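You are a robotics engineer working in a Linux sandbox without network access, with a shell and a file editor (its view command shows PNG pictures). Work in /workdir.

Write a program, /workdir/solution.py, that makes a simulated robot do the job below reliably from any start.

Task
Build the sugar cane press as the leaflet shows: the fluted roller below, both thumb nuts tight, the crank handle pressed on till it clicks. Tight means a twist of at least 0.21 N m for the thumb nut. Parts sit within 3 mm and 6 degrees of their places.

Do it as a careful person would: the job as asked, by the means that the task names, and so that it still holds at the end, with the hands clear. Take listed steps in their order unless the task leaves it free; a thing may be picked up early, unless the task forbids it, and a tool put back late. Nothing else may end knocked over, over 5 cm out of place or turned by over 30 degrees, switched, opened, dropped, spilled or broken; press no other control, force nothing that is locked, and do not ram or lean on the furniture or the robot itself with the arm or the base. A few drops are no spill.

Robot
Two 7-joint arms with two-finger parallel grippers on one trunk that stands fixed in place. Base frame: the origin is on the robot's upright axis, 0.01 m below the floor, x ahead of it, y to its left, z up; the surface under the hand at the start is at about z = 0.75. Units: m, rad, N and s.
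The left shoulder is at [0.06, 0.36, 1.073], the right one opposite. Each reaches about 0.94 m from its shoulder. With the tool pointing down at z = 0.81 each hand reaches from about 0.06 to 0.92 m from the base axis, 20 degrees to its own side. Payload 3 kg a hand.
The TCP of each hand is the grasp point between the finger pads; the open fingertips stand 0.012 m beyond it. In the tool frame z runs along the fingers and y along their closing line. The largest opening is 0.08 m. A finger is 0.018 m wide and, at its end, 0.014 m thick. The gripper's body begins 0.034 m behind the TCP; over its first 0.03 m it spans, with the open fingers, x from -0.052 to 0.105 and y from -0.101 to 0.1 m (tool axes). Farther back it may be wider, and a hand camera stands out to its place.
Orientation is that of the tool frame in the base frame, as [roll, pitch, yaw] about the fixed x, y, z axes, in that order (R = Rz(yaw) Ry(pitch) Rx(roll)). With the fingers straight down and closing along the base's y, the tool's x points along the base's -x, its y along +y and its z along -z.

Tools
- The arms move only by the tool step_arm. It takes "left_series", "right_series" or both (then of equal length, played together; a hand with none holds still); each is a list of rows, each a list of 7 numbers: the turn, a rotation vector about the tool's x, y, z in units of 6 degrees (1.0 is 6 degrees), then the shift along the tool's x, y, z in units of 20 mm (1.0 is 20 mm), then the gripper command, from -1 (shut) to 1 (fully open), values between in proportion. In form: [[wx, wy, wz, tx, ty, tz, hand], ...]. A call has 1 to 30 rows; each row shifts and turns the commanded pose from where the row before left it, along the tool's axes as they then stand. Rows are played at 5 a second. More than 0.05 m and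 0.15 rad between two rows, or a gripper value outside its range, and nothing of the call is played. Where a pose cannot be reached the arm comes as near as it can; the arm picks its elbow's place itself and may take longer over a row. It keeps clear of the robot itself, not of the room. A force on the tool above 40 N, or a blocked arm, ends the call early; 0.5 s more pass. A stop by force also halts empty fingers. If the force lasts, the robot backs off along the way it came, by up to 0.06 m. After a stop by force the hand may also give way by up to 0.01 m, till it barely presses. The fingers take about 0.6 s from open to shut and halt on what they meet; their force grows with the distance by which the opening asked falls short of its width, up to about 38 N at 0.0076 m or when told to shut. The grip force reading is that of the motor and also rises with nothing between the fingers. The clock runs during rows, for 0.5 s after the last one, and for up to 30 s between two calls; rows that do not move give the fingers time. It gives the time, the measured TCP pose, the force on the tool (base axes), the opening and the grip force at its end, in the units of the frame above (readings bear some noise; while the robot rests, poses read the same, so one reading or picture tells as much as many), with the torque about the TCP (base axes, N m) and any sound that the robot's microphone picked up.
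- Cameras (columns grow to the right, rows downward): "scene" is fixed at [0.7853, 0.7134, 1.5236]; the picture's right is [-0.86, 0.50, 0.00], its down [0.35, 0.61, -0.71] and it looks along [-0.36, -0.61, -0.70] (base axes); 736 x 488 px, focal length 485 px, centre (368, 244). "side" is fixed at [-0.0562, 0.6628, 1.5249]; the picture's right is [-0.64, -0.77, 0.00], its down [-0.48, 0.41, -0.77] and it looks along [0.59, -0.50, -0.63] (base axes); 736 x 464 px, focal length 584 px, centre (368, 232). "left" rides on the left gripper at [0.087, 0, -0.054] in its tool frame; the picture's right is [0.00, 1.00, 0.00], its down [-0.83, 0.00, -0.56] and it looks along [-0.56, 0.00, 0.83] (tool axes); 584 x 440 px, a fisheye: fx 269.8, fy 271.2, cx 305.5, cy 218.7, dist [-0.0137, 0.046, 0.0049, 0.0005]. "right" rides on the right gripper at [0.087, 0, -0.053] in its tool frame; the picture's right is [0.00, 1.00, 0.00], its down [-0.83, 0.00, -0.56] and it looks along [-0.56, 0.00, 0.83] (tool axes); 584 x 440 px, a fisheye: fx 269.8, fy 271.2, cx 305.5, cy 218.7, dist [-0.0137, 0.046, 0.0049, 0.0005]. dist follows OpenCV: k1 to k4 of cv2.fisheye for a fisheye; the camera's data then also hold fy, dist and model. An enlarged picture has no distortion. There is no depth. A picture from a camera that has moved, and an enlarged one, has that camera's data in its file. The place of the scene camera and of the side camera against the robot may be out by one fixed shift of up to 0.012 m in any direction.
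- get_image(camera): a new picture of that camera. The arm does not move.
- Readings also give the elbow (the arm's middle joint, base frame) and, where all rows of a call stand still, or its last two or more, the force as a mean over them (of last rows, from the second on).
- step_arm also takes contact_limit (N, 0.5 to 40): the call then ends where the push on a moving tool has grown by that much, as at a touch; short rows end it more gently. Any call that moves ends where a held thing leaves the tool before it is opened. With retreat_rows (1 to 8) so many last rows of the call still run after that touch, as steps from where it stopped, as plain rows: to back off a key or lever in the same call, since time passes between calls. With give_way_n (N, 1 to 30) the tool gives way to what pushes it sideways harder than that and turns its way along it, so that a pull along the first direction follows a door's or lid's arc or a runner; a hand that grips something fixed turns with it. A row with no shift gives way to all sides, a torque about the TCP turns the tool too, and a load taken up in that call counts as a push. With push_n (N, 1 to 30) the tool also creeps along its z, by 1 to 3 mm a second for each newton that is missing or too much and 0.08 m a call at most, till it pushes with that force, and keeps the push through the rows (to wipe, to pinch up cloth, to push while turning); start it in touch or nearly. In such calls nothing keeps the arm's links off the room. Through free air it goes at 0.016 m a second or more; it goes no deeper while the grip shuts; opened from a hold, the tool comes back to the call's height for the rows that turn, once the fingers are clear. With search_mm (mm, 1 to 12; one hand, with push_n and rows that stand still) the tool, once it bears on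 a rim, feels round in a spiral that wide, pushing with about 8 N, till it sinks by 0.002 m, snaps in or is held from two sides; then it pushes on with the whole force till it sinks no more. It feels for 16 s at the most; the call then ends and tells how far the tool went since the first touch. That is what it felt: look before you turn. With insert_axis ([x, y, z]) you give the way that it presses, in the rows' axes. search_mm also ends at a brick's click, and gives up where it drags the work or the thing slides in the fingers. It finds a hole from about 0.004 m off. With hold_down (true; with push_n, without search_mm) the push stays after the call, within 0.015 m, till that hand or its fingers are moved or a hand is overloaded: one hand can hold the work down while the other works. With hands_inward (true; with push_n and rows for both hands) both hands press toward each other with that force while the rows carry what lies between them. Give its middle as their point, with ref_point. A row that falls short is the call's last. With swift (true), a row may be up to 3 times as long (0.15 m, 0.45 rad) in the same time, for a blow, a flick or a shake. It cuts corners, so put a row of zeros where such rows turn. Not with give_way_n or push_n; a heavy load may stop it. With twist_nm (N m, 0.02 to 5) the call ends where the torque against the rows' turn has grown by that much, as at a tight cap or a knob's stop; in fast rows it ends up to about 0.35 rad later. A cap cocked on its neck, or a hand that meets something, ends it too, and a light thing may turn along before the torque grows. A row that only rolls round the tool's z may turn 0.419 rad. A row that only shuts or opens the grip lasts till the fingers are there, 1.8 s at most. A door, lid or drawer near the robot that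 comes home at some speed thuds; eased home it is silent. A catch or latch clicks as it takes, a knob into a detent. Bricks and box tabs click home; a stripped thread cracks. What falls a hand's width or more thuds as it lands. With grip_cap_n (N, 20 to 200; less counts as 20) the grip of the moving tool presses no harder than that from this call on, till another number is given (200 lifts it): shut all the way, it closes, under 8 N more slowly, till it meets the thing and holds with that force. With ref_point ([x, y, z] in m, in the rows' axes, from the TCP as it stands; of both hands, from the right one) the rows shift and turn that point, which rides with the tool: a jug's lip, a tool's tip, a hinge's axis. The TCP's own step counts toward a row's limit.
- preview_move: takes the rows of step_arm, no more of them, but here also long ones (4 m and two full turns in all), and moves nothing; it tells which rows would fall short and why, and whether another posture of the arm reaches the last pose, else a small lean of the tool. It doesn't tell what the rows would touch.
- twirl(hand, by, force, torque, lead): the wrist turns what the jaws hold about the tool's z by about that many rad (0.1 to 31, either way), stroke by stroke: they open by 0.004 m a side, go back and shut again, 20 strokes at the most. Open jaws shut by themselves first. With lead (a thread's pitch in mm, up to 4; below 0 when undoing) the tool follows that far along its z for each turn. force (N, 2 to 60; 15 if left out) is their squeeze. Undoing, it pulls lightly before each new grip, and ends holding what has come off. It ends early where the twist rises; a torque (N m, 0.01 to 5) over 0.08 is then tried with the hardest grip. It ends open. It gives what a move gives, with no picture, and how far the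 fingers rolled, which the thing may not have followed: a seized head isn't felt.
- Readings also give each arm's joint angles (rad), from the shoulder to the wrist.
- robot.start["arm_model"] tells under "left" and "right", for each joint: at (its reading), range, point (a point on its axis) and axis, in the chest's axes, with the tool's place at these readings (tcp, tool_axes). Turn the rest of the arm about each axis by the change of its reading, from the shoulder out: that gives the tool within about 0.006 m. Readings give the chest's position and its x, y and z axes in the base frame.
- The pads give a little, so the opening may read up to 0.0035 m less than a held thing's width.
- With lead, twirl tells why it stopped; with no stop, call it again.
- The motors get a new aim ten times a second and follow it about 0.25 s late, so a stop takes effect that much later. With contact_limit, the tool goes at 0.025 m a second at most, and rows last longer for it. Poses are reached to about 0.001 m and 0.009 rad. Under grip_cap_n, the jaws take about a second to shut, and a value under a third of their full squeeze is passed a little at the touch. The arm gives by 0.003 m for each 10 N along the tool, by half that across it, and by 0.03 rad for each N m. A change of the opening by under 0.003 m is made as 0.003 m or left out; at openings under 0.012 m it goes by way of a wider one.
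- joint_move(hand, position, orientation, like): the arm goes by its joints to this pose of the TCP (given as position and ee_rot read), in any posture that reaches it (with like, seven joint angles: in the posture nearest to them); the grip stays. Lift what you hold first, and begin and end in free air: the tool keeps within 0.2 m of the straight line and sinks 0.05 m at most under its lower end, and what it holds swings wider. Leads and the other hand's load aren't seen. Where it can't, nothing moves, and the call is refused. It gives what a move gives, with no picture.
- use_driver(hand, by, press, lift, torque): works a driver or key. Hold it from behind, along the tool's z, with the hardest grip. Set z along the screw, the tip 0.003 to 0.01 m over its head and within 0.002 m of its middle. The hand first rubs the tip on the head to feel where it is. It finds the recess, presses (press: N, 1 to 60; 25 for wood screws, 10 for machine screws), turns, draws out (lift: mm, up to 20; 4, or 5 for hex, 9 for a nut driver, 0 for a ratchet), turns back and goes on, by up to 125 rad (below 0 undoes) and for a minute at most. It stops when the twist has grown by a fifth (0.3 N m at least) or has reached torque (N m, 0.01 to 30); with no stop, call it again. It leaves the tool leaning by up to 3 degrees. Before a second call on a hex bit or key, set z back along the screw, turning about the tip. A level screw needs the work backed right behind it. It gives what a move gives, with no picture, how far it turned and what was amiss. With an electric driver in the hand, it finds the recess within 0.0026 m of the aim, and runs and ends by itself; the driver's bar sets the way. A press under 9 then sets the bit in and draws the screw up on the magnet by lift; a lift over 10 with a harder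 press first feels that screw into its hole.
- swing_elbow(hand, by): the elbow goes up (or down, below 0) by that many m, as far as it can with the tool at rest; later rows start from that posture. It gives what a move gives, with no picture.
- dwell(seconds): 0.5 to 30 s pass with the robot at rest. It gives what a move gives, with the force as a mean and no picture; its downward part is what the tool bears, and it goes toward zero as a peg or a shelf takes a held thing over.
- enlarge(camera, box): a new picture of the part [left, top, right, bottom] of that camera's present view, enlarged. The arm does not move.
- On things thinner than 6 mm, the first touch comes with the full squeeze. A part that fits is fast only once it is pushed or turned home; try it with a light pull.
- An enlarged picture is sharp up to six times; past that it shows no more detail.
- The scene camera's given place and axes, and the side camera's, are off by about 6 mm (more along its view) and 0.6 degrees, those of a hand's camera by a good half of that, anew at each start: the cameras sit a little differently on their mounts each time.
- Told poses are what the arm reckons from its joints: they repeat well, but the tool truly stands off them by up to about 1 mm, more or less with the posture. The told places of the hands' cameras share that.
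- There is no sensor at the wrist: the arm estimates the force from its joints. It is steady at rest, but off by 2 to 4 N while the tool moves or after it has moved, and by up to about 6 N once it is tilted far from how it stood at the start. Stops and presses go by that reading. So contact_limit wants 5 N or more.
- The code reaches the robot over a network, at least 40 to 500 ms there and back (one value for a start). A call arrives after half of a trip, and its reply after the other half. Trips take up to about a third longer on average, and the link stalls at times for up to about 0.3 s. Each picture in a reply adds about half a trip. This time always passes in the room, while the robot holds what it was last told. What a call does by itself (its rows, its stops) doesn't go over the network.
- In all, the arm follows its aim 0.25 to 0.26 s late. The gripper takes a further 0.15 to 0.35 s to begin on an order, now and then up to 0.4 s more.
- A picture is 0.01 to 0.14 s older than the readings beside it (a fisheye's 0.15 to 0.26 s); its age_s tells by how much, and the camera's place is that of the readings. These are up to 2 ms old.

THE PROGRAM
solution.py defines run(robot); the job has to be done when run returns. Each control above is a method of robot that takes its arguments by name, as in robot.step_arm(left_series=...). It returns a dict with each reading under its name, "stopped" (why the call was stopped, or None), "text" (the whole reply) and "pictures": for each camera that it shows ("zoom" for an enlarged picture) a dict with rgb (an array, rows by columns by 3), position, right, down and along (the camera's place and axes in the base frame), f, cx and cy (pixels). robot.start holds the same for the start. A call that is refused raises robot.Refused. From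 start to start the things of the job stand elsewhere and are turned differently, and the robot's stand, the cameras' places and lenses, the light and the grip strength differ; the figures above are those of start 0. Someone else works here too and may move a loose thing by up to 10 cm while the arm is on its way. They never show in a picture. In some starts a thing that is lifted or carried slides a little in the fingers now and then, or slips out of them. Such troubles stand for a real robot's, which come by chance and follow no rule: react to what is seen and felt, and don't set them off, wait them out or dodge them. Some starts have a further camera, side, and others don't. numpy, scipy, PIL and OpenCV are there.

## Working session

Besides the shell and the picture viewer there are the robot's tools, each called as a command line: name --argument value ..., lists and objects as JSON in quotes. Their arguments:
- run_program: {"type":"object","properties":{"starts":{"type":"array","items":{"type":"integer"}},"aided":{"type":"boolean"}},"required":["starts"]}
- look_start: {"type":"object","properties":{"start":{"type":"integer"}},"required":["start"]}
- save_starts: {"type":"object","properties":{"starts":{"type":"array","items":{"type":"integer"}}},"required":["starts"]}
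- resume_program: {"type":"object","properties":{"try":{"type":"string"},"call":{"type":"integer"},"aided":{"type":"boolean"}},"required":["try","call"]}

Start 0 reads:
time_s: 0.0
left_position: [0.4949, 0.3464, 1.1722]
left_ee_rot: [-3.142, 0.0, 3.142]
left_wrist_force: [0.0, 0.0, 0.0]
left_moment: [0.0, 0.0, 0.0]
left_width: 0.08
left_finger_force: 0.0
left_joint angles: [0.077, -0.394, -0.038, 2.22, -0.016, 1.316, 0.045]
left_elbow: [0.015, 0.3668, 1.396]
right_position: [0.5977, -0.1543, 1.1715]
right_ee_rot: [-3.141, 0.0, 3.141]
right_wrist_force: [0.0, 0.0, 0.0]
right_moment: [0.0, 0.0, 0.0]
right_width: 0.08
right_finger_force: 0.0
right_joint angles: [0.288, 0.038, 0.08, 1.763, -0.003, 1.34, 0.368]
right_elbow: [0.1489, -0.327, 1.386]
chest position: [0.0, -0.0, 1.0731]
chest axes: [[1.0, 0.0, 0.0], [0.0, 1.0, 0.0], [0.0, 0.0, 1.0]]
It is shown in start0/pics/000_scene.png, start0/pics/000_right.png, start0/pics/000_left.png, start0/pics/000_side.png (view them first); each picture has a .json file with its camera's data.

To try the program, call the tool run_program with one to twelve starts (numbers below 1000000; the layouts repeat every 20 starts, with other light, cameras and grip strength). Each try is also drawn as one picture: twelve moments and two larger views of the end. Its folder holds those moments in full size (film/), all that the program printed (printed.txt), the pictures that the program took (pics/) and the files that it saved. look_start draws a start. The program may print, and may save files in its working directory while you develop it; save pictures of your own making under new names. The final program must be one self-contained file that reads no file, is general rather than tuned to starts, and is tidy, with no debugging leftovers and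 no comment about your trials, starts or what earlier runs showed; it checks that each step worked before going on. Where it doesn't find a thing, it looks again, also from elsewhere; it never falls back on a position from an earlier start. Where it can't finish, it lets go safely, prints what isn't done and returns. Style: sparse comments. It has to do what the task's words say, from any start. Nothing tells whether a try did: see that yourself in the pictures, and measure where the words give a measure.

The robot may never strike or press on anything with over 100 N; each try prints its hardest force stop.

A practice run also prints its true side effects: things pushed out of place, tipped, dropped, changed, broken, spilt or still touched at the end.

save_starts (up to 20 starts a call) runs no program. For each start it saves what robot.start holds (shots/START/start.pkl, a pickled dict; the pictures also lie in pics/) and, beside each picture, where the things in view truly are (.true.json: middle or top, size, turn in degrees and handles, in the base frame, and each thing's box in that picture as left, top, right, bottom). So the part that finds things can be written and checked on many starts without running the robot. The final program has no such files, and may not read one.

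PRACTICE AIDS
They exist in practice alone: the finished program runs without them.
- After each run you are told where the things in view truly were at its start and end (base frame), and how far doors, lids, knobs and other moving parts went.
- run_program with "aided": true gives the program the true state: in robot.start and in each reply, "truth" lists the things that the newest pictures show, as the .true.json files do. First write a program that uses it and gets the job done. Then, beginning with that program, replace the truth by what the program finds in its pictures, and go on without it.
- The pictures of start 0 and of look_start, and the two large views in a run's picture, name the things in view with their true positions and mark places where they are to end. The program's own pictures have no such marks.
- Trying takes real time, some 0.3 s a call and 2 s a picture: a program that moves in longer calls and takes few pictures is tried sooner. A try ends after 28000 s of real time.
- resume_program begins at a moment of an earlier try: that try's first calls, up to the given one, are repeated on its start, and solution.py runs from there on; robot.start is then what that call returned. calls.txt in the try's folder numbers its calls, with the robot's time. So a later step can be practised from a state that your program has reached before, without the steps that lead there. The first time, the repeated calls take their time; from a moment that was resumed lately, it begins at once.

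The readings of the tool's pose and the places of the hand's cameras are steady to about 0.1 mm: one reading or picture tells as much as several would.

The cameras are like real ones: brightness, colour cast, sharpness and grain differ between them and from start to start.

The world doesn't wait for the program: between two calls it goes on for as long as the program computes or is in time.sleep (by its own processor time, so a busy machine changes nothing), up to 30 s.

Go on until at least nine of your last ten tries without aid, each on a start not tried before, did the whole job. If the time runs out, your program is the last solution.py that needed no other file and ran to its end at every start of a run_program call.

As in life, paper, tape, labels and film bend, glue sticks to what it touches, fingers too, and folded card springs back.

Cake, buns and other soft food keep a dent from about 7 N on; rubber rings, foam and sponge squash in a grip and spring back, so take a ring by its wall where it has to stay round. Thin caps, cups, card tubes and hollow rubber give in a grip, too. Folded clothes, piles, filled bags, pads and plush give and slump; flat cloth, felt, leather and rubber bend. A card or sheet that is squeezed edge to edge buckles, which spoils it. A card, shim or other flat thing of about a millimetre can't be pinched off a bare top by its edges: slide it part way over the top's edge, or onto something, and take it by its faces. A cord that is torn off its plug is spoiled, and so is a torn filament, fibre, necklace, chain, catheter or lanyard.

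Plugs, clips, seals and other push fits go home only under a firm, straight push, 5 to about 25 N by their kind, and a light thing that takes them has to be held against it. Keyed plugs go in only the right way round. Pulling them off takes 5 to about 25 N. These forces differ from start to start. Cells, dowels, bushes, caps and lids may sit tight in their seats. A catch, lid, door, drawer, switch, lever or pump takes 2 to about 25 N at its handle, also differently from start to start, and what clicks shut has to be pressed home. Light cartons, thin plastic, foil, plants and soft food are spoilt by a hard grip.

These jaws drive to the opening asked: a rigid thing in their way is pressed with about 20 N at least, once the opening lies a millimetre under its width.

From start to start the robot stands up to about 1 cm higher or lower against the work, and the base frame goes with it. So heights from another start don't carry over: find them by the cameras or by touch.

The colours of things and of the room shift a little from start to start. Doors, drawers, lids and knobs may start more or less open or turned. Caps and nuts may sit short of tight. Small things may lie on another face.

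```bash
cd /workdir; ls -laR . | head -50; for f in start0/pics/*.json; do echo $f; cat $f; echo; done; nproc; python3 -V
```

```text
.:
total 16
drwxr-xr-x  4 agent agent 4096 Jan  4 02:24 .
drwxr-xr-x 22 root  root  4096 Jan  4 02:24 ..
drwxr-xr-x  2 agent agent 4096 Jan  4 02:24 pics
drwxr-xr-x  3 agent agent 4096 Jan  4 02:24 start0

./pics:
total 8
drwxr-xr-x 2 agent agent 4096 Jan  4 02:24 .
drwxr-xr-x 4 agent agent 4096 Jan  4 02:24 ..

./start0:
total 12
drwxr-xr-x 3 agent agent 4096 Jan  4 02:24 .
drwxr-xr-x 4 agent agent 4096 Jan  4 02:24 ..
drwxr-xr-x 2 agent agent 4096 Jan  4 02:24 pics

./start0/pics:
total 1828
drwxr-xr-x 2 agent agent   4096 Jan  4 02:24 .
drwxr-xr-x 3 agent agent   4096 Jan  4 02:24 ..
-rw-r--r-- 1 agent agent    268 Jan  1  1970 000_left.json
-rw-r--r-- 1 agent agent 380035 Jan  1  1970 000_left.png
-rw-r--r-- 1 agent agent    271 Jan  1  1970 000_right.json
-rw-r--r-- 1 agent agent 395572 Jan  1  1970 000_right.png
-rw-r--r-- 1 agent agent    196 Jan  1  1970 000_scene.json
-rw-r--r-- 1 agent agent 511509 Jan  1  1970 000_scene.png
-rw-r--r-- 1 agent agent    199 Jan  1  1970 000_side.json
-rw-r--r-- 1 agent agent 553930 Jan  1  1970 000_side.png
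start0/pics/000_left.json
{"position": [0.4076, 0.3459, 1.2261], "right": [-0.0014, 1.0, -0.0], "down": [0.8253, 0.0011, 0.5648], "along": [0.5648, 0.0008, -0.8253], "f": 269.8, "cx": 305.5, "cy": 218.7, "fy": 271.2, "dist": [-0.0137, 0.046, 0.0049, 0.0005], "model": "fisheye", "age_s": 0.199}
start0/pics/000_right.json
{"position": [0.5109, -0.1535, 1.2239], "right": [-0.0004, 1.0, 0.0002], "down": [0.8251, 0.0002, 0.5649], "along": [0.5649, 0.0005, -0.8251], "f": 269.8, "cx": 305.5, "cy": 218.7, "fy": 271.2, "dist": [-0.0137, 0.046, 0.0049, 0.0005], "model": "fisheye", "age_s": 0.169}
start0/pics/000_scene.json
{"position": [0.7853, 0.7134, 1.5236], "right": [-0.8638, 0.5038, 0.0], "down": [0.3548, 0.6083, -0.71], "along": [-0.3577, -0.6133, -0.7042], "f": 484.7, "cx": 368.0, "cy": 244.0, "age_s": 0.054}
start0/pics/000_side.json
{"position": [-0.0562, 0.6628, 1.5249], "right": [-0.6425, -0.7663, 0.0], "down": [-0.485, 0.4066, -0.7742], "along": [0.5933, -0.4974, -0.6329], "f": 584.2, "cx": 368.0, "cy": 232.0, "age_s": 0.026}
2
Python 3.13.15
```

View /workdir/start0/pics/000_scene.png

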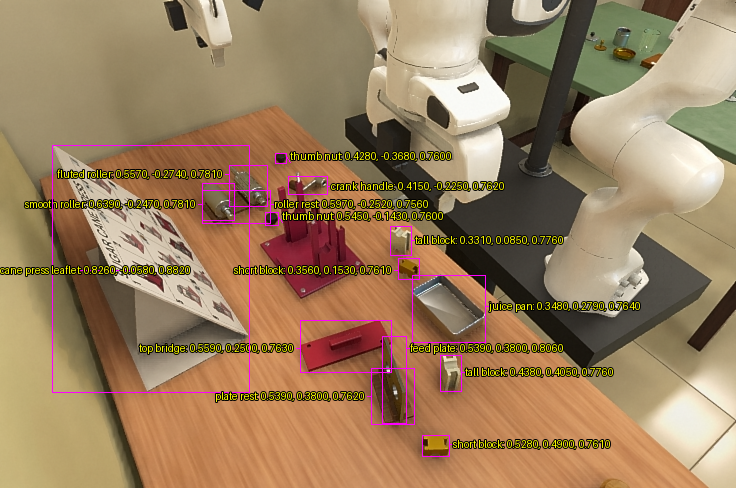

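View /workdir/start0/pics/000_right.png

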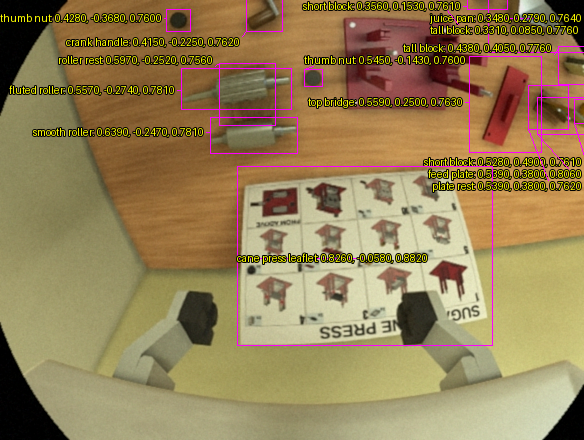

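View /workdir/start0/pics/000_left.png

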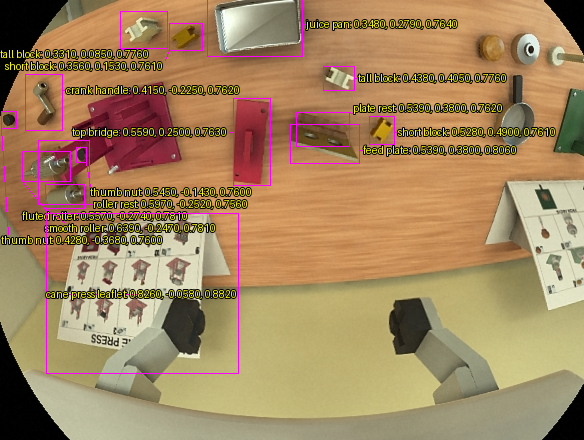

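View /workdir/start0/pics/000_side.png

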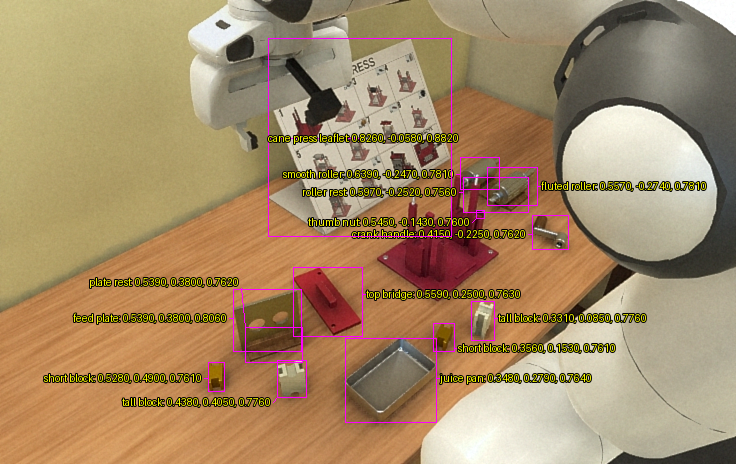

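save_starts --starts '[0,1,2,3,4,5,6,7,8,9,10,11,12,13,14,15,16,17,18,19]'

```text
shots/0: start.pkl, pics/000_scene.true.json, pics/000_right.true.json, pics/000_left.true.json, pics/000_side.true.json
shots/1: start.pkl, pics/000_scene.true.json, pics/000_right.true.json, pics/000_left.true.json, pics/000_side.true.json
shots/2: start.pkl, pics/000_scene.true.json, pics/000_right.true.json, pics/000_left.true.json, pics/000_side.true.json
shots/3: start.pkl, pics/000_scene.true.json, pics/000_right.true.json, pics/000_left.true.json, pics/000_side.true.json
shots/4: start.pkl, pics/000_scene.true.json, pics/000_right.true.json, pics/000_left.true.json, pics/000_side.true.json
shots/5: start.pkl, pics/000_scene.true.json, pics/000_right.true.json, pics/000_left.true.json, pics/000_side.true.json
shots/6: start.pkl, pics/000_scene.true.json, pics/000_right.true.json, pics/000_left.true.json, pics/000_side.true.json
shots/7: start.pkl, pics/000_scene.true.json, pics/000_right.true.json, pics/000_left.true.json, pics/000_side.true.json
shots/8: start.pkl, pics/000_scene.true.json, pics/000_right.true.json, pics/000_left.true.json, pics/000_side.true.json
shots/9: start.pkl, pics/000_scene.true.json, pics/000_right.true.json, pics/000_left.true.json, pics/000_side.true.json
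shots/10: start.pkl, pics/000_scene.true.json, pics/000_right.true.json, pics/000_left.true.json, pics/000_side.true.json
shots/11: start.pkl, pics/000_scene.true.json, pics/000_right.true.json, pics/000_left.true.json, pics/000_side.true.json
shots/12: start.pkl, pics/000_scene.true.json, pics/000_right.true.json, pics/000_left.true.json, pics/000_side.true.json
shots/13: start.pkl, pics/000_scene.true.json, pics/000_right.true.json, pics/000_left.true.json, pics/000_side.true.json
shots/14: start.pkl, pics/000_scene.true.json, pics/000_right.true.json, pics/000_left.true.json, pics/000_side.true.json
shots/15: start.pkl, pics/000_scene.true.json, pics/000_right.true.json, pics/000_left.true.json, pics/000_side.true.json
shots/16: start.pkl, pics/000_scene.true.json, pics/000_right.true.json, pics/000_left.true.json, pics/000_side.true.json
shots/17: start.pkl, pics/000_scene.true.json, pics/000_right.true.json, pics/000_left.true.json, pics/000_side.true.json
shots/18: start.pkl, pics/000_scene.true.json, pics/000_right.true.json, pics/000_left.true.json, pics/000_side.true.json
shots/19: start.pkl, pics/000_scene.true.json, pics/000_right.true.json, pics/000_left.true.json, pics/000_side.true.json
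```

```bash
cd /workdir; ls shots/0 shots/0/pics; cat shots/0/pics/000_scene.true.json; echo; cat shots/0/pics/000_left.true.json; python3 -c "
import pickle
d=pickle.load(open('shots/0/start.pkl','rb'))
for k,v in d.items():
    if k=='pictures':
        for c,p in v.items(): print(c,{a:(b.shape if a=='rgb' else b) for a,b in p.items()})
    else: print(k,repr(v))
"; pip list 2>/dev/null; free -g
```

```text
shots/0:
pics
start.pkl

shots/0/pics:
000_left.json
000_left.png
000_left.true.json
000_right.json
000_right.png
000_right.true.json
000_scene.json
000_scene.png
000_scene.true.json
000_side.json
000_side.png
000_side.true.json
{"time_s": 0.0, "things": [{"name": "juice pan", "centre": [0.348, 0.279, 0.764], "size": [0.082, 0.13, 0.028], "yaw": 4.0, "tilt": 0, "foot_top_z": [0.75, 0.778], "box": [412, 275, 485, 342]}, {"name": "fluted roller", "centre": [0.557, -0.274, 0.781], "size": [0.047, 0.047, 0.187], "yaw": -180.0, "tilt": 90, "foot_top_z": [0.757, 0.805], "box": [229, 165, 267, 206]}, {"name": "smooth roller", "centre": [0.639, -0.247, 0.781], "size": [0.047, 0.047, 0.152], "yaw": -177.0, "tilt": 90, "foot_top_z": [0.757, 0.805], "box": [202, 183, 234, 220]}, {"name": "tall block", "centre": [0.331, 0.085, 0.776], "size": [0.022, 0.038, 0.053], "yaw": -156.0, "tilt": 0, "foot_top_z": [0.75, 0.803], "box": [390, 226, 411, 255]}, {"name": "short block", "centre": [0.356, 0.153, 0.761], "size": [0.022, 0.038, 0.024], "yaw": 25.0, "tilt": 0, "foot_top_z": [0.75, 0.773], "box": [398, 258, 419, 279]}, {"name": "tall block", "centre": [0.438, 0.405, 0.776], "size": [0.022, 0.038, 0.053], "yaw": 157.0, "tilt": 0, "foot_top_z": [0.75, 0.803], "box": [440, 355, 461, 391]}, {"name": "short block", "centre": [0.528, 0.49, 0.761], "size": [0.022, 0.038, 0.024], "yaw":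 61.0, "tilt": 0, "foot_top_z": [0.75, 0.773], "box": [422, 435, 449, 456]}, {"name": "top bridge", "centre": [0.559, 0.25, 0.763], "size": [0.16, 0.056, 0.026], "yaw": 171.0, "tilt": 0, "foot_top_z": [0.75, 0.776], "box": [300, 320, 391, 372]}, {"name": "feed plate", "centre": [0.539, 0.38, 0.806], "size": [0.104, 0.005, 0.1], "yaw": -105.0, "tilt": 0, "foot_top_z": [0.756, 0.856], "box": [382, 336, 406, 423]}, {"name": "thumb nut", "centre": [0.428, -0.368, 0.76], "size": [0.028, 0.028, 0.02], "yaw": -51.0, "tilt": 0, "foot_top_z": [0.75, 0.77], "box": [275, 153, 286, 163]}, {"name": "thumb nut", "centre": [0.545, -0.143, 0.76], "size": [0.028, 0.028, 0.02], "yaw": -168.0, "tilt": 0, "foot_top_z": [0.75, 0.77], "box": [265, 212, 278, 225]}, {"name": "crank handle", "centre": [0.415, -0.225, 0.762], "size": [0.074, 0.024, 0.07], "yaw": 25.0, "tilt": 90, "foot_top_z": [0.749, 0.774], "box": [288, 176, 327, 194]}, {"name": "cane press leaflet", "centre": [0.826, -0.058, 0.882], "size": [0.42, 0.193, 0.265], "yaw": -84.0, "tilt": 0, "foot_top_z": [0.75, 1.015], "box": [52, 145, 249, 392]}, {"name": "plate rest", "centre": [0.539, 0.38, 0.762], "size": [0.09, 0.05, 0.024], "yaw": -105.0, "tilt": 0, "foot_top_z": [0.75, 0.774], "box": [371, 368, 414, 424]}, {"name": "roller rest", "centre": [0.597, -0.252, 0.756], "size": [0.07, 0.15, 0.013], "yaw": -84.0, "tilt": 0, "foot_top_z": [0.75, 0.763], "box": [202, 190, 270, 223]}]}
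{"time_s": 0.0, "things": [{"name": "juice pan", "centre": [0.348, 0.279, 0.764], "size": [0.082, 0.13, 0.028], "yaw": 4.0, "tilt": 0, "foot_top_z": [0.75, 0.778], "box": [207, -7, 302, 56]}, {"name": "fluted roller", "centre": [0.557, -0.274, 0.781], "size": [0.047, 0.047, 0.187], "yaw": -180.0, "tilt": 90, "foot_top_z": [0.757, 0.805], "box": [22, 151, 70, 181]}, {"name": "smooth roller", "centre": [0.639, -0.247, 0.781], "size": [0.047, 0.047, 0.152], "yaw": -177.0, "tilt": 90, "foot_top_z": [0.757, 0.805], "box": [45, 184, 84, 208]}, {"name": "tall block", "centre": [0.331, 0.085, 0.776], "size": [0.022, 0.038, 0.053], "yaw": -156.0, "tilt": 0, "foot_top_z": [0.75, 0.803], "box": [120, 11, 167, 48]}, {"name": "short block", "centre": [0.356, 0.153, 0.761], "size": [0.022, 0.038, 0.024], "yaw": 25.0, "tilt": 0, "foot_top_z": [0.75, 0.773], "box": [169, 23, 202, 50]}, {"name": "tall block", "centre": [0.438, 0.405, 0.776], "size": [0.022, 0.038, 0.053], "yaw": 157.0, "tilt": 0, "foot_top_z": [0.75, 0.803], "box": [323, 66, 354, 90]}, {"name": "short block", "centre": [0.528, 0.49, 0.761], "size": [0.022, 0.038, 0.024], "yaw": 61.0, "tilt": 0, "foot_top_z": [0.75, 0.773], "box": [369, 116, 394, 144]}, {"name": "top bridge", "centre": [0.559, 0.25, 0.763], "size": [0.16, 0.056, 0.026], "yaw": 171.0, "tilt": 0, "foot_top_z": [0.75, 0.776], "box": [233, 98, 270, 185]}, {"name": "feed plate", "centre": [0.539, 0.38, 0.806], "size": [0.104, 0.005, 0.1], "yaw": -105.0, "tilt": 0, "foot_top_z": [0.756, 0.856], "box": [290, 124, 359, 163]}, {"name": "thumb nut", "centre": [0.428, -0.368, 0.76], "size": [0.028, 0.028, 0.02], "yaw": -51.0, "tilt": 0, "foot_top_z": [0.75, 0.77], "box": [1, 111, 16, 128]}, {"name": "thumb nut", "centre": [0.545, -0.143, 0.76], "size": [0.028, 0.028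, 0.02], "yaw": -168.0, "tilt": 0, "foot_top_z": [0.75, 0.77], "box": [76, 147, 86, 162]}, {"name": "crank handle", "centre": [0.415, -0.225, 0.762], "size": [0.074, 0.024, 0.07], "yaw": 25.0, "tilt": 90, "foot_top_z": [0.749, 0.774], "box": [25, 74, 62, 130]}, {"name": "cane press leaflet", "centre": [0.826, -0.058, 0.882], "size": [0.42, 0.193, 0.265], "yaw": -84.0, "tilt": 0, "foot_top_z": [0.75, 1.015], "box": [46, 213, 238, 373]}, {"name": "plate rest", "centre": [0.539, 0.38, 0.762], "size": [0.09, 0.05, 0.024], "yaw": -105.0, "tilt": 0, "foot_top_z": [0.75, 0.774], "box": [296, 112, 349, 146]}, {"name": "roller rest", "centre": [0.597, -0.252, 0.756], "size": [0.07, 0.15, 0.013], "yaw": -84.0, "tilt": 0, "foot_top_z": [0.75, 0.763], "box": [38, 140, 89, 204]}]}stopped None
text 'time_s: 0.0\nleft_position: [0.4949, 0.3464, 1.1722]\nleft_ee_rot: [-3.142, 0.0, 3.142]\nleft_wrist_force: [0.0, 0.0, 0.0]\nleft_moment: [0.0, 0.0, 0.0]\nleft_width: 0.08\nleft_finger_force: 0.0\nleft_joint angles: [0.077, -0.394, -0.038, 2.22, -0.016, 1.316, 0.045]\nleft_elbow: [0.015, 0.3668, 1.396]\nright_position: [0.5977, -0.1543, 1.1715]\nright_ee_rot: [-3.141, 0.0, 3.141]\nright_wrist_force: [0.0, 0.0, 0.0]\nright_moment: [0.0, 0.0, 0.0]\nright_width: 0.08\nright_finger_force: 0.0\nright_joint angles: [0.288, 0.038, 0.08, 1.763, -0.003, 1.34, 0.368]\nright_elbow: [0.1489, -0.327, 1.386]\nchest position: [0.0, -0.0, 1.0731]\nchest axes: [[1.0, 0.0, 0.0], [0.0, 1.0, 0.0], [0.0, 0.0, 1.0]]'
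time_s 0.0
left_position [0.4949, 0.3464, 1.1722]
left_ee_rot [-3.142, 0.0, 3.142]
left_wrist_force [0.0, 0.0, 0.0]
left_moment [0.0, 0.0, 0.0]
left_width 0.08
left_finger_force 0.0
left_joint angles [0.077, -0.394, -0.038, 2.22, -0.016, 1.316, 0.045]
left_elbow [0.015, 0.3668, 1.396]
right_position [0.5977, -0.1543, 1.1715]
right_ee_rot [-3.141, 0.0, 3.141]
right_wrist_force [0.0, 0.0, 0.0]
right_moment [0.0, 0.0, 0.0]
right_width 0.08
right_finger_force 0.0
right_joint angles [0.288, 0.038, 0.08, 1.763, -0.003, 1.34, 0.368]
right_elbow [0.1489, -0.327, 1.386]
chest position [0.0, -0.0, 1.0731]
chest axes [[1.0, 0.0, 0.0], [0.0, 1.0, 0.0], [0.0, 0.0, 1.0]]
scene {'position': array([0.7853, 0.7134, 1.5236]), 'right': array([-0.8638,  0.5038,  0.    ]), 'down': array([ 0.3548,  0.6083, -0.71  ]), 'along': array([-0.3577, -0.6133, -0.7042]), 'f': 484.7, 'cx': 368.0, 'cy': 244.0, 'age_s': 0.054, 'rgb': (488, 736, 3)}
right {'position': array([ 0.5109, -0.1535,  1.2239]), 'right': array([-4.e-04,  1.e+00,  2.e-04]), 'down': array([8.251e-01, 2.000e-04, 5.649e-01]), 'along': array([ 5.649e-01,  5.000e-04, -8.251e-01]), 'f': 269.8, 'cx': 305.5, 'cy': 218.7, 'fy': 271.2, 'dist': array([-0.0137,  0.046 ,  0.0049,  0.0005]), 'model': 'fisheye', 'age_s': 0.169, 'rgb': (440, 584, 3)}
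left {'position': array([0.4076, 0.3459, 1.2261]), 'right': array([-0.0014,  1.    , -0.    ]), 'down': array([0.8253, 0.0011, 0.5648]), 'along': array([ 5.648e-01,  8.000e-04, -8.253e-01]), 'f': 269.8, 'cx': 305.5, 'cy': 218.7, 'fy': 271.2, 'dist': array([-0.0137,  0.046 ,  0.0049,  0.0005]), 'model': 'fisheye', 'age_s': 0.199, 'rgb': (440, 584, 3)}
side {'position': array([-0.0562,  0.6628,  1.5249]), 'right': array([-0.6425, -0.7663,  0.    ]), 'down': array([-0.485 ,  0.4066, -0.7742]), 'along': array([ 0.5933, -0.4974, -0.6329]), 'f': 584.2, 'cx': 368.0, 'cy': 232.0, 'age_s': 0.026, 'rgb': (464, 736, 3)}
arm_model {'left': {'at': [0.07749, -0.39479, -0.03927, 2.22058, -0.01588, 1.31545, 0.0452], 'range': [[-2.86234, 2.86234], [-1.72788, 1.72788], [-2.86234, 2.86234], [0.10472, 3.03687], [-2.86234, 2.86234], [-0.57596, 3.12414], [-3.64774, 2.07694]], 'point': [[0.06, 0.36, 0.0], [0.06, 0.36, 0.0], [-0.0612, 0.3694, 0.2917], [0.0149, 0.3667, 0.3234], [0.407, 0.3503, 0.3063], [0.407, 0.3503, 0.3063], [0.4949, 0.3463, 0.1993]], 'axis': [[0.0, 0.0, -1.0], [0.0774, 0.997, 0.0], [0.3835, -0.0298, -0.9231], [0.0413, 0.999, -0.0151], [-0.9666, 0.0438, 0.2524], [0.0453, 0.999, 0.0003], [-0.0003, -0.0003, 1.0]], 'slides': [False, False, False, False, False, False, False], 'tcp': [0.4949, 0.3464, 0.0993], 'tool_axes': [[-1.0, 0.0001, -0.0003], [0.0001, 1.0, 0.0003], [0.0003, 0.0003, -1.0]]}, 'right': {'at': [0.28746, 0.03892, 0.07959, 1.76226, -0.00297, 1.33989, 0.36844], 'range': [[-2.86234, 2.86234], [-1.72788, 1.72788], [-2.86234, 2.86234], [0.10472, 3.03687], [-2.86234, 2.86234], [-0.57596, 3.12414], [-3.64774, 2.07694]], 'point': [[0.06, -0.36, 0.0], [0.06, -0.36, 0.0], [0.0718, -0.3565, 0.3158], [0.1488, -0.3269, 0.3126], [0.5153, -0.1861, 0.3052], [0.5153, -0.1861, 0.3052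], [0.5975, -0.1544, 0.1983]], 'axis': [[0.0, 0.0, 1.0], [-0.2834, 0.959, 0.0], [0.0374, 0.011, 0.9992], [-0.3587, 0.9335, 0.0031], [0.9086, 0.3499, -0.2283], [-0.3593, 0.9332, 0.0003], [0.0004, 0.0004, -1.0]], 'slides': [False, False, False, False, False, False, False], 'tcp': [0.5975, -0.1544, 0.0983], 'tool_axes': [[-1.0, 0.0009, -0.0004], [0.0009, 1.0, 0.0004], [0.0004, 0.0004, -1.0]]}}
               total        used        free      shared  buff/cache   available
Mem:               3           0           3           0           0           3
Swap:              0           0           0
```

```bash
cd /workdir; python3 -c "
import numpy, scipy, cv2, PIL; print(numpy.__version__, scipy.__version__, cv2.__version__, PIL.__version__)
import importlib
for m in ['matplotlib','numba','sklearn','torch','skimage']:
    try: importlib.import_module(m); print(m,'ok')
    except Exception as e: print(m,'no')
"; which gcc g++ cc
cat > mont.py <<'E'
import pickle,numpy as np,cv2,json,sys
for cam in ['scene']:
  for g in range(2):
    ims=[]
    for s in range(g*10,g*10+10):
        d=pickle.load(open(f'shots/{s}/start.pkl','rb'))
        im=d['pictures'][cam]['rgb']
        im=cv2.resize(im,(640,424))
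        cv2.putText(im,str(s),(5,25),0,1,(255,255,0),2)
        ims.append(im)
    ims+= [ims[0]*0]*2
    M=np.vstack([np.hstack(ims[i*3:i*3+3]) for i in range(4)])
    cv2.imwrite(f'pics/m_{cam}_{g}.png',M[...,::-1])
for s in range(20):
    d=pickle.load(open(f'shots/{s}/start.pkl','rb'))
    T={}
    for c in d['pictures']:
        for t in json.load(open(f'shots/{s}/pics/000_{c}.true.json'))['things']:
            T[(t['name'],tuple(t['centre']))]=t
    print('==',s,list(d['pictures']),d['left_position'],d['right_position'],[ (p['rgb'].shape,p['f']) for p in d['pictures'].values()])
    for k in sorted(T):
        t=T[k]; print('  ',t['name'],t['centre'],t['size'],t['yaw'],t['tilt'],t['foot_top_z'])
E
python3 mont.py > starts.txt; head -120 starts.txt
```

```text
2.3.5 1.16.1 4.12.0 12.3.0
matplotlib no
numba no
sklearn no
torch no
skimage no
== 0 ['scene', 'right', 'left', 'side'] [0.4949, 0.3464, 1.1722] [0.5977, -0.1543, 1.1715] [((488, 736, 3), 484.7), ((440, 584, 3), 269.8), ((440, 584, 3), 269.8), ((464, 736, 3), 584.2)]
   cane press leaflet [0.826, -0.058, 0.882] [0.42, 0.193, 0.265] -84.0 0 [0.75, 1.015]
   crank handle [0.415, -0.225, 0.762] [0.074, 0.024, 0.07] 25.0 90 [0.749, 0.774]
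   feed plate [0.539, 0.38, 0.806] [0.104, 0.005, 0.1] -105.0 0 [0.756, 0.856]
   fluted roller [0.557, -0.274, 0.781] [0.047, 0.047, 0.187] -180.0 90 [0.757, 0.805]
   juice pan [0.348, 0.279, 0.764] [0.082, 0.13, 0.028] 4.0 0 [0.75, 0.778]
   plate rest [0.539, 0.38, 0.762] [0.09, 0.05, 0.024] -105.0 0 [0.75, 0.774]
   roller rest [0.597, -0.252, 0.756] [0.07, 0.15, 0.013] -84.0 0 [0.75, 0.763]
   short block [0.356, 0.153, 0.761] [0.022, 0.038, 0.024] 25.0 0 [0.75, 0.773]
   short block [0.528, 0.49, 0.761] [0.022, 0.038, 0.024] 61.0 0 [0.75, 0.773]
   smooth roller [0.639, -0.247, 0.781] [0.047, 0.047, 0.152] -177.0 90 [0.757, 0.805]
   tall block [0.331, 0.085, 0.776] [0.022, 0.038, 0.053] -156.0 0 [0.75, 0.803]
   tall block [0.438, 0.405, 0.776] [0.022, 0.038, 0.053] 157.0 0 [0.75, 0.803]
   thumb nut [0.428, -0.368, 0.76] [0.028, 0.028, 0.02] -51.0 0 [0.75, 0.77]
   thumb nut [0.545, -0.143, 0.76] [0.028, 0.028, 0.02] -168.0 0 [0.75, 0.77]
   top bridge [0.559, 0.25, 0.763] [0.16, 0.056, 0.026] 171.0 0 [0.75, 0.776]
== 1 ['scene', 'right', 'left', 'side'] [0.5871, 0.1824, 1.1598] [0.4959, -0.2399, 1.141] [((488, 736, 3), 493.8), ((440, 584, 3), 269.8), ((440, 584, 3), 269.8), ((464, 736, 3), 637.4)]
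   crank handle [0.308, -0.542, 0.743] [0.074, 0.024, 0.07] -23.0 90 [0.731, 0.756]
   feed plate [0.681, 0.129, 0.787] [0.104, 0.005, 0.1] -118.0 0 [0.737, 0.837]
   fluted roller [0.44, -0.473, 0.763] [0.047, 0.047, 0.187] 173.0 90 [0.739, 0.787]
   juice pan [0.428, 0.194, 0.745] [0.082, 0.13, 0.028] -123.0 0 [0.731, 0.759]
   plate rest [0.681, 0.129, 0.743] [0.09, 0.05, 0.024] -118.0 0 [0.731, 0.755]
   short block [0.393, -0.152, 0.743] [0.022, 0.038, 0.024] 20.0 0 [0.731, 0.755]
   short block [0.428, -0.023, 0.743] [0.022, 0.038, 0.024] -120.0 0 [0.731, 0.755]
   smooth roller [0.524, -0.456, 0.763] [0.047, 0.047, 0.152] 177.0 90 [0.739, 0.787]
   tall block [0.348, 0.053, 0.758] [0.022, 0.038, 0.053] 178.0 0 [0.731, 0.784]
   tall block [0.496, -0.034, 0.758] [0.022, 0.038, 0.053] 161.0 0 [0.731, 0.784]
   thumb nut [0.372, -0.267, 0.741] [0.028, 0.028, 0.02] -144.0 0 [0.731, 0.751]
   thumb nut [0.42, -0.094, 0.741] [0.028, 0.028, 0.02] 167.0 0 [0.731, 0.751]
   top bridge [0.651, -0.082, 0.744] [0.16, 0.056, 0.026] -77.0 0 [0.731, 0.757]
== 2 ['scene', 'right', 'left', 'side'] [0.613, 0.2741, 1.0757] [0.5161, -0.151, 1.153] [((488, 736, 3), 670.4), ((440, 584, 3), 269.8), ((440, 584, 3), 269.8), ((464, 736, 3), 601.4)]
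   cane press leaflet [0.807, -0.041, 0.873] [0.42, 0.193, 0.265] -84.0 0 [0.74, 1.006]
   crank handle [0.395, -0.334, 0.752] [0.074, 0.024, 0.07] -16.0 90 [0.74, 0.764]
   feed plate [0.57, 0.231, 0.796] [0.104, 0.005, 0.1] -101.0 0 [0.746, 0.846]
   fluted roller [0.547, -0.32, 0.772] [0.047, 0.047, 0.187] 149.0 90 [0.748, 0.796]
   juice pan [0.366, 0.317, 0.754] [0.082, 0.13, 0.028] -178.0 0 [0.74, 0.768]
   plate rest [0.57, 0.231, 0.752] [0.09, 0.05, 0.024] -101.0 0 [0.74, 0.764]
   roller rest [0.593, -0.322, 0.747] [0.07, 0.15, 0.013] -115.0 0 [0.74, 0.754]
   short block [0.312, 0.197, 0.752] [0.022, 0.038, 0.024] -113.0 0 [0.74, 0.764]
   short block [0.462, 0.067, 0.752] [0.022, 0.038, 0.024] -12.0 0 [0.74, 0.764]
   smooth roller [0.631, -0.34, 0.772] [0.047, 0.047, 0.152] 152.0 90 [0.748, 0.796]
   tall block [0.329, -0.142, 0.767] [0.022, 0.038, 0.053] -152.0 0 [0.74, 0.793]
   tall block [0.558, 0.046, 0.767] [0.022, 0.038, 0.053] -125.0 0 [0.74, 0.793]
   thumb nut [0.347, -0.038, 0.75] [0.028, 0.028, 0.02] -59.0 0 [0.74, 0.76]
   thumb nut [0.614, -0.084, 0.75] [0.028, 0.028, 0.02] -37.0 0 [0.74, 0.76]
   top bridge [0.439, 0.154, 0.753] [0.16, 0.056, 0.026] 22.0 0 [0.74, 0.766]
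== 3 ['scene', 'right', 'left', 'side'] [0.4061, 0.061, 1.0751] [0.5543, -0.2738, 1.1174] [((488, 736, 3), 506.4), ((440, 584, 3), 269.8), ((440, 584, 3), 269.8), ((464, 736, 3), 637.4)]
   cane press leaflet [0.811, -0.384, 0.876] [0.42, 0.193, 0.265] -95.0 0 [0.744, 1.009]
   crank handle [0.434, -0.615, 0.756] [0.074, 0.024, 0.07] -41.0 90 [0.743, 0.768]
   feed plate [0.635, 0.182, 0.8] [0.104, 0.005, 0.1] -108.0 0 [0.75, 0.85]
   fluted roller [0.55, -0.503, 0.775] [0.047, 0.047, 0.187] 171.0 90 [0.752, 0.799]
   juice pan [0.476, 0.138, 0.758] [0.082, 0.13, 0.028] 35.0 0 [0.744, 0.772]
   plate rest [0.635, 0.182, 0.756] [0.09, 0.05, 0.024] -108.0 0 [0.744, 0.768]
   roller rest [0.593, -0.488, 0.75] [0.07, 0.15, 0.013] -93.0 0 [0.744, 0.757]
   short block [0.476, -0.074, 0.755] [0.022, 0.038, 0.024] 49.0 0 [0.744, 0.767]
   short block [0.702, -0.078, 0.755] [0.022, 0.038, 0.024] -66.0 0 [0.744, 0.767]
   smooth roller [0.635, -0.49, 0.775] [0.047, 0.047, 0.152] 174.0 90 [0.752, 0.799]
   tall block [0.538, -0.067, 0.77] [0.022, 0.038, 0.053] -168.0 0 [0.744, 0.797]
   tall block [0.686, -0.157, 0.77] [0.022, 0.038, 0.053] 22.0 0 [0.744, 0.797]
   thumb nut [0.389, -0.362, 0.754] [0.028, 0.028, 0.02] 80.0 0 [0.744, 0.764]
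   thumb nut [0.406, -0.086, 0.754] [0.028, 0.028, 0.02] -43.0 0 [0.744, 0.764]
   top bridge [0.636, 0.015, 0.757] [0.16, 0.056, 0.026] -4.0 0 [0.744, 0.77]
== 4 ['scene', 'right', 'left', 'side'] [0.6178, 0.209, 1.1533] [0.5749, -0.3557, 1.1715] [((488, 736, 3), 549.6), ((440, 584, 3), 269.8), ((440, 584, 3), 269.8), ((464, 736, 3), 553.5)]
   cane press leaflet [0.799, -0.215, 0.881] [0.42, 0.193, 0.265] -86.0 0 [0.748, 1.014]
   crank handle [0.398, -0.403, 0.76] [0.074, 0.024, 0.07] -4.0 90 [0.748, 0.772]
   feed plate [0.501, 0.25, 0.804] [0.104, 0.005, 0.1] -66.0 0 [0.754, 0.854]
   fluted roller [0.495, -0.385, 0.78] [0.047, 0.047, 0.187] 172.0 90 [0.756, 0.804]
   juice pan [0.37, 0.241, 0.762] [0.082, 0.13, 0.028] 83.0 0 [0.748, 0.776]
   plate rest [0.501, 0.25, 0.76] [0.09, 0.05, 0.024] -66.0 0 [0.748, 0.772]
   roller rest [0.537, -0.368, 0.755] [0.07, 0.15, 0.013] -92.0 0 [0.748, 0.762]
   short block [0.271, 0.001, 0.76] [0.022, 0.038, 0.024] 56.0 0 [0.748, 0.772]
   short block [0.338, -0.155, 0.76] [0.022, 0.038, 0.024] -133.0 0 [0.748, 0.772]
   smooth roller [0.579, -0.369, 0.78] [0.047, 0.047, 0.152] 175.0 90 [0.756, 0.804]
   tall block [0.386, -0.024, 0.775] [0.022, 0.038, 0.053] -36.0 0 [0.748, 0.801]
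   tall block [0.516, 0.17, 0.775] [0.022, 0.038, 0.053] -94.0 0 [0.748, 0.801]
   thumb nut [0.387, -0.282, 0.758] [0.028, 0.028, 0.02] 81.0 0 [0.748, 0.768]
   thumb nut [0.617, -0.258, 0.758] [0.028, 0.028, 0.02] -167.0 0 [0.748, 0.768]
   top bridge [0.457, 0.062, 0.761] [0.16, 0.056, 0.026] 11.0 0 [0.748, 0.774]
== 5 ['scene', 'right', 'left', 'side'] [0.5452, 0.319, 1.118] [0.5379, -0.0741, 1.1261] [((488, 736, 3), 487.9), ((440, 584, 3), 269.8), ((440, 584, 3), 269.8), ((464, 736, 3), 637.4)]
   cane press leaflet [0.753, -0.175, 0.877] [0.42, 0.193, 0.265] -93.0 0 [0.745, 1.01]
   crank handle [0.319, -0.394, 0.757] [0.074, 0.024, 0.07] 1.0 90 [0.744, 0.769]
   feed plate [0.672, 0.336, 0.801] [0.104, 0.005, 0.1] -53.0 0 [0.751, 0.851]
   fluted roller [0.452, -0.3, 0.776] [0.047, 0.047, 0.187] 175.0 90 [0.752, 0.8]
   juice pan [0.477, 0.406, 0.759] [0.082, 0.13, 0.028] -147.0 0 [0.745, 0.773]
   plate rest [0.672, 0.336, 0.757] [0.09, 0.05, 0.024] -53.0 0 [0.745, 0.769]
   roller rest [0.493, -0.282, 0.751] [0.07, 0.15, 0.013] -89.0 0 [0.745, 0.758]
   short block [0.555, 0.206, 0.756] [0.022, 0.038, 0.024] 135.0 0 [0.745, 0.768]
   short block [0.617, 0.033, 0.756] [0.022, 0.038, 0.024] 8.0 0 [0.745, 0.768]
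   smooth roller [0.535, -0.281, 0.776] [0.047, 0.047, 0.152] 178.0 90 [0.752, 0.8]
   tall block [0.377, 0.202, 0.771] [0.022, 0.038, 0.053] -32.0 0 [0.745, 0.798]
   tall block [0.477, 0.099, 0.771] [0.022, 0.038, 0.053] 156.0 0 [0.745, 0.798]
   thumb nut [0.35, -0.264, 0.755] [0.028, 0.028, 0.02] 22.0 0 [0.745, 0.765]
   thumb nut [0.599, -0.37, 0.755] [0.028, 0.028, 0.02] 119.0 0 [0.745, 0.765]
   top bridge [0.366, -0.064, 0.758] [0.16, 0.056, 0.026] 89.0 0 [0.745, 0.771]
== 6 ['scene', 'right', 'left', 'side'] [0.635, 0.1245, 1.1633] [0.5528, -0.3294, 1.1722] [((488, 736, 3), 485.4), ((440, 584, 3), 269.8), ((440, 584, 3), 269.8), ((464, 736, 3), 637.4)]
   cane press leaflet [0.786, -0.151, 0.878] [0.42, 0.193, 0.265] -90.0 0 [0.745, 1.01]
   crank handle [0.272, -0.442, 0.757] [0.074, 0.024, 0.07] -7.0 90 [0.745, 0.769]
   feed plate [0.653, 0.265, 0.801] [0.104, 0.005, 0.1] -104.0 0 [0.751, 0.851]
   fluted roller [0.397, -0.353, 0.777] [0.047, 0.047, 0.187] 170.0 90 [0.753, 0.8]
   juice pan [0.392, 0.21, 0.759] [0.082, 0.13, 0.028] -106.0 0 [0.745, 0.773]
   plate rest [0.653, 0.265, 0.757] [0.09, 0.05, 0.024] -104.0 0 [0.745, 0.769]
   roller rest [0.441, -0.338, 0.752] [0.07, 0.15, 0.013] -94.0 0 [0.745, 0.758]
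   short block [0.327, 0.33, 0.757] [0.022, 0.038, 0.024] -54.0 0 [0.745, 0.769]
   short block [0.331, 0.004, 0.757] [0.022, 0.038, 0.024] 173.0 0 [0.745, 0.769]
   smooth roller [0.482, -0.341, 0.777] [0.047, 0.047, 0.152] 173.0 90 [0.753, 0.8]
   tall block [0.29, -0.159, 0.771] [0.022, 0.038, 0.053] -105.0 0 [0.745, 0.798]
   tall block [0.621, -0.221, 0.771] [0.022, 0.038, 0.053] -163.0 0 [0.745, 0.798]
   thumb nut [0.436, -0.499, 0.755] [0.028, 0.028, 0.02] -77.0 0 [0.745, 0.765]
   thumb nut [0.605, -0.301, 0.755] [0.028, 0.028, 0.02] -135.0 0 [0.745, 0.765]
   top bridge [0.595, 0.039, 0.758] [0.16, 0.056, 0.026] -62.0 0 [0.745, 0.771]
== 7 ['scene', 'right', 'left', 'side'] [0.6396, 0.1517, 1.107] [0.5689, -0.3413, 1.0766] [((488, 736, 3), 609.0), ((440, 584, 3), 269.8), ((440, 584, 3), 269.8), ((464, 736, 3), 459.8)]
   cane press leaflet [0.791, 0.002, 0.871] [0.42, 0.193, 0.265] -85.0 0 [0.739, 1.004]
   crank handle [0.363, -0.426, 0.751] [0.074, 0.024, 0.07] 20.0 90 [0.738, 0.763]
   feed plate [0.555, 0.228, 0.795] [0.104, 0.005, 0.1] -103.0 0 [0.745, 0.845]
   fluted roller [0.505, -0.412, 0.77] [0.047, 0.047, 0.187] 173.0 90 [0.747, 0.794]
   juice pan [0.379, 0.14, 0.753] [0.082, 0.13, 0.028] 35.0 0 [0.739, 0.767]
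   plate rest [0.555, 0.228, 0.751] [0.09, 0.05, 0.024] -103.0 0 [0.739, 0.763]
   roller rest [0.547, -0.395, 0.745] [0.07, 0.15, 0.013] -91.0 0 [0.739, 0.752]
   short block [0.381, -0.212, 0.75] [0.022, 0.038, 0.024] -133.0 0 [0.739, 0.762]
   short block [0.391, -0.023, 0.75] [0.022, 0.038, 0.024] 9.0 0 [0.739, 0.762]which: no gcc in (/usr/local/sbin:/usr/local/bin:/usr/sbin:/usr/bin:/sbin:/bin)
which: no g++ in (/usr/local/sbin:/usr/local/bin:/usr/sbin:/usr/bin:/sbin:/bin)
which: no cc in (/usr/local/sbin:/usr/local/bin:/usr/sbin:/usr/bin:/sbin:/bin)
```

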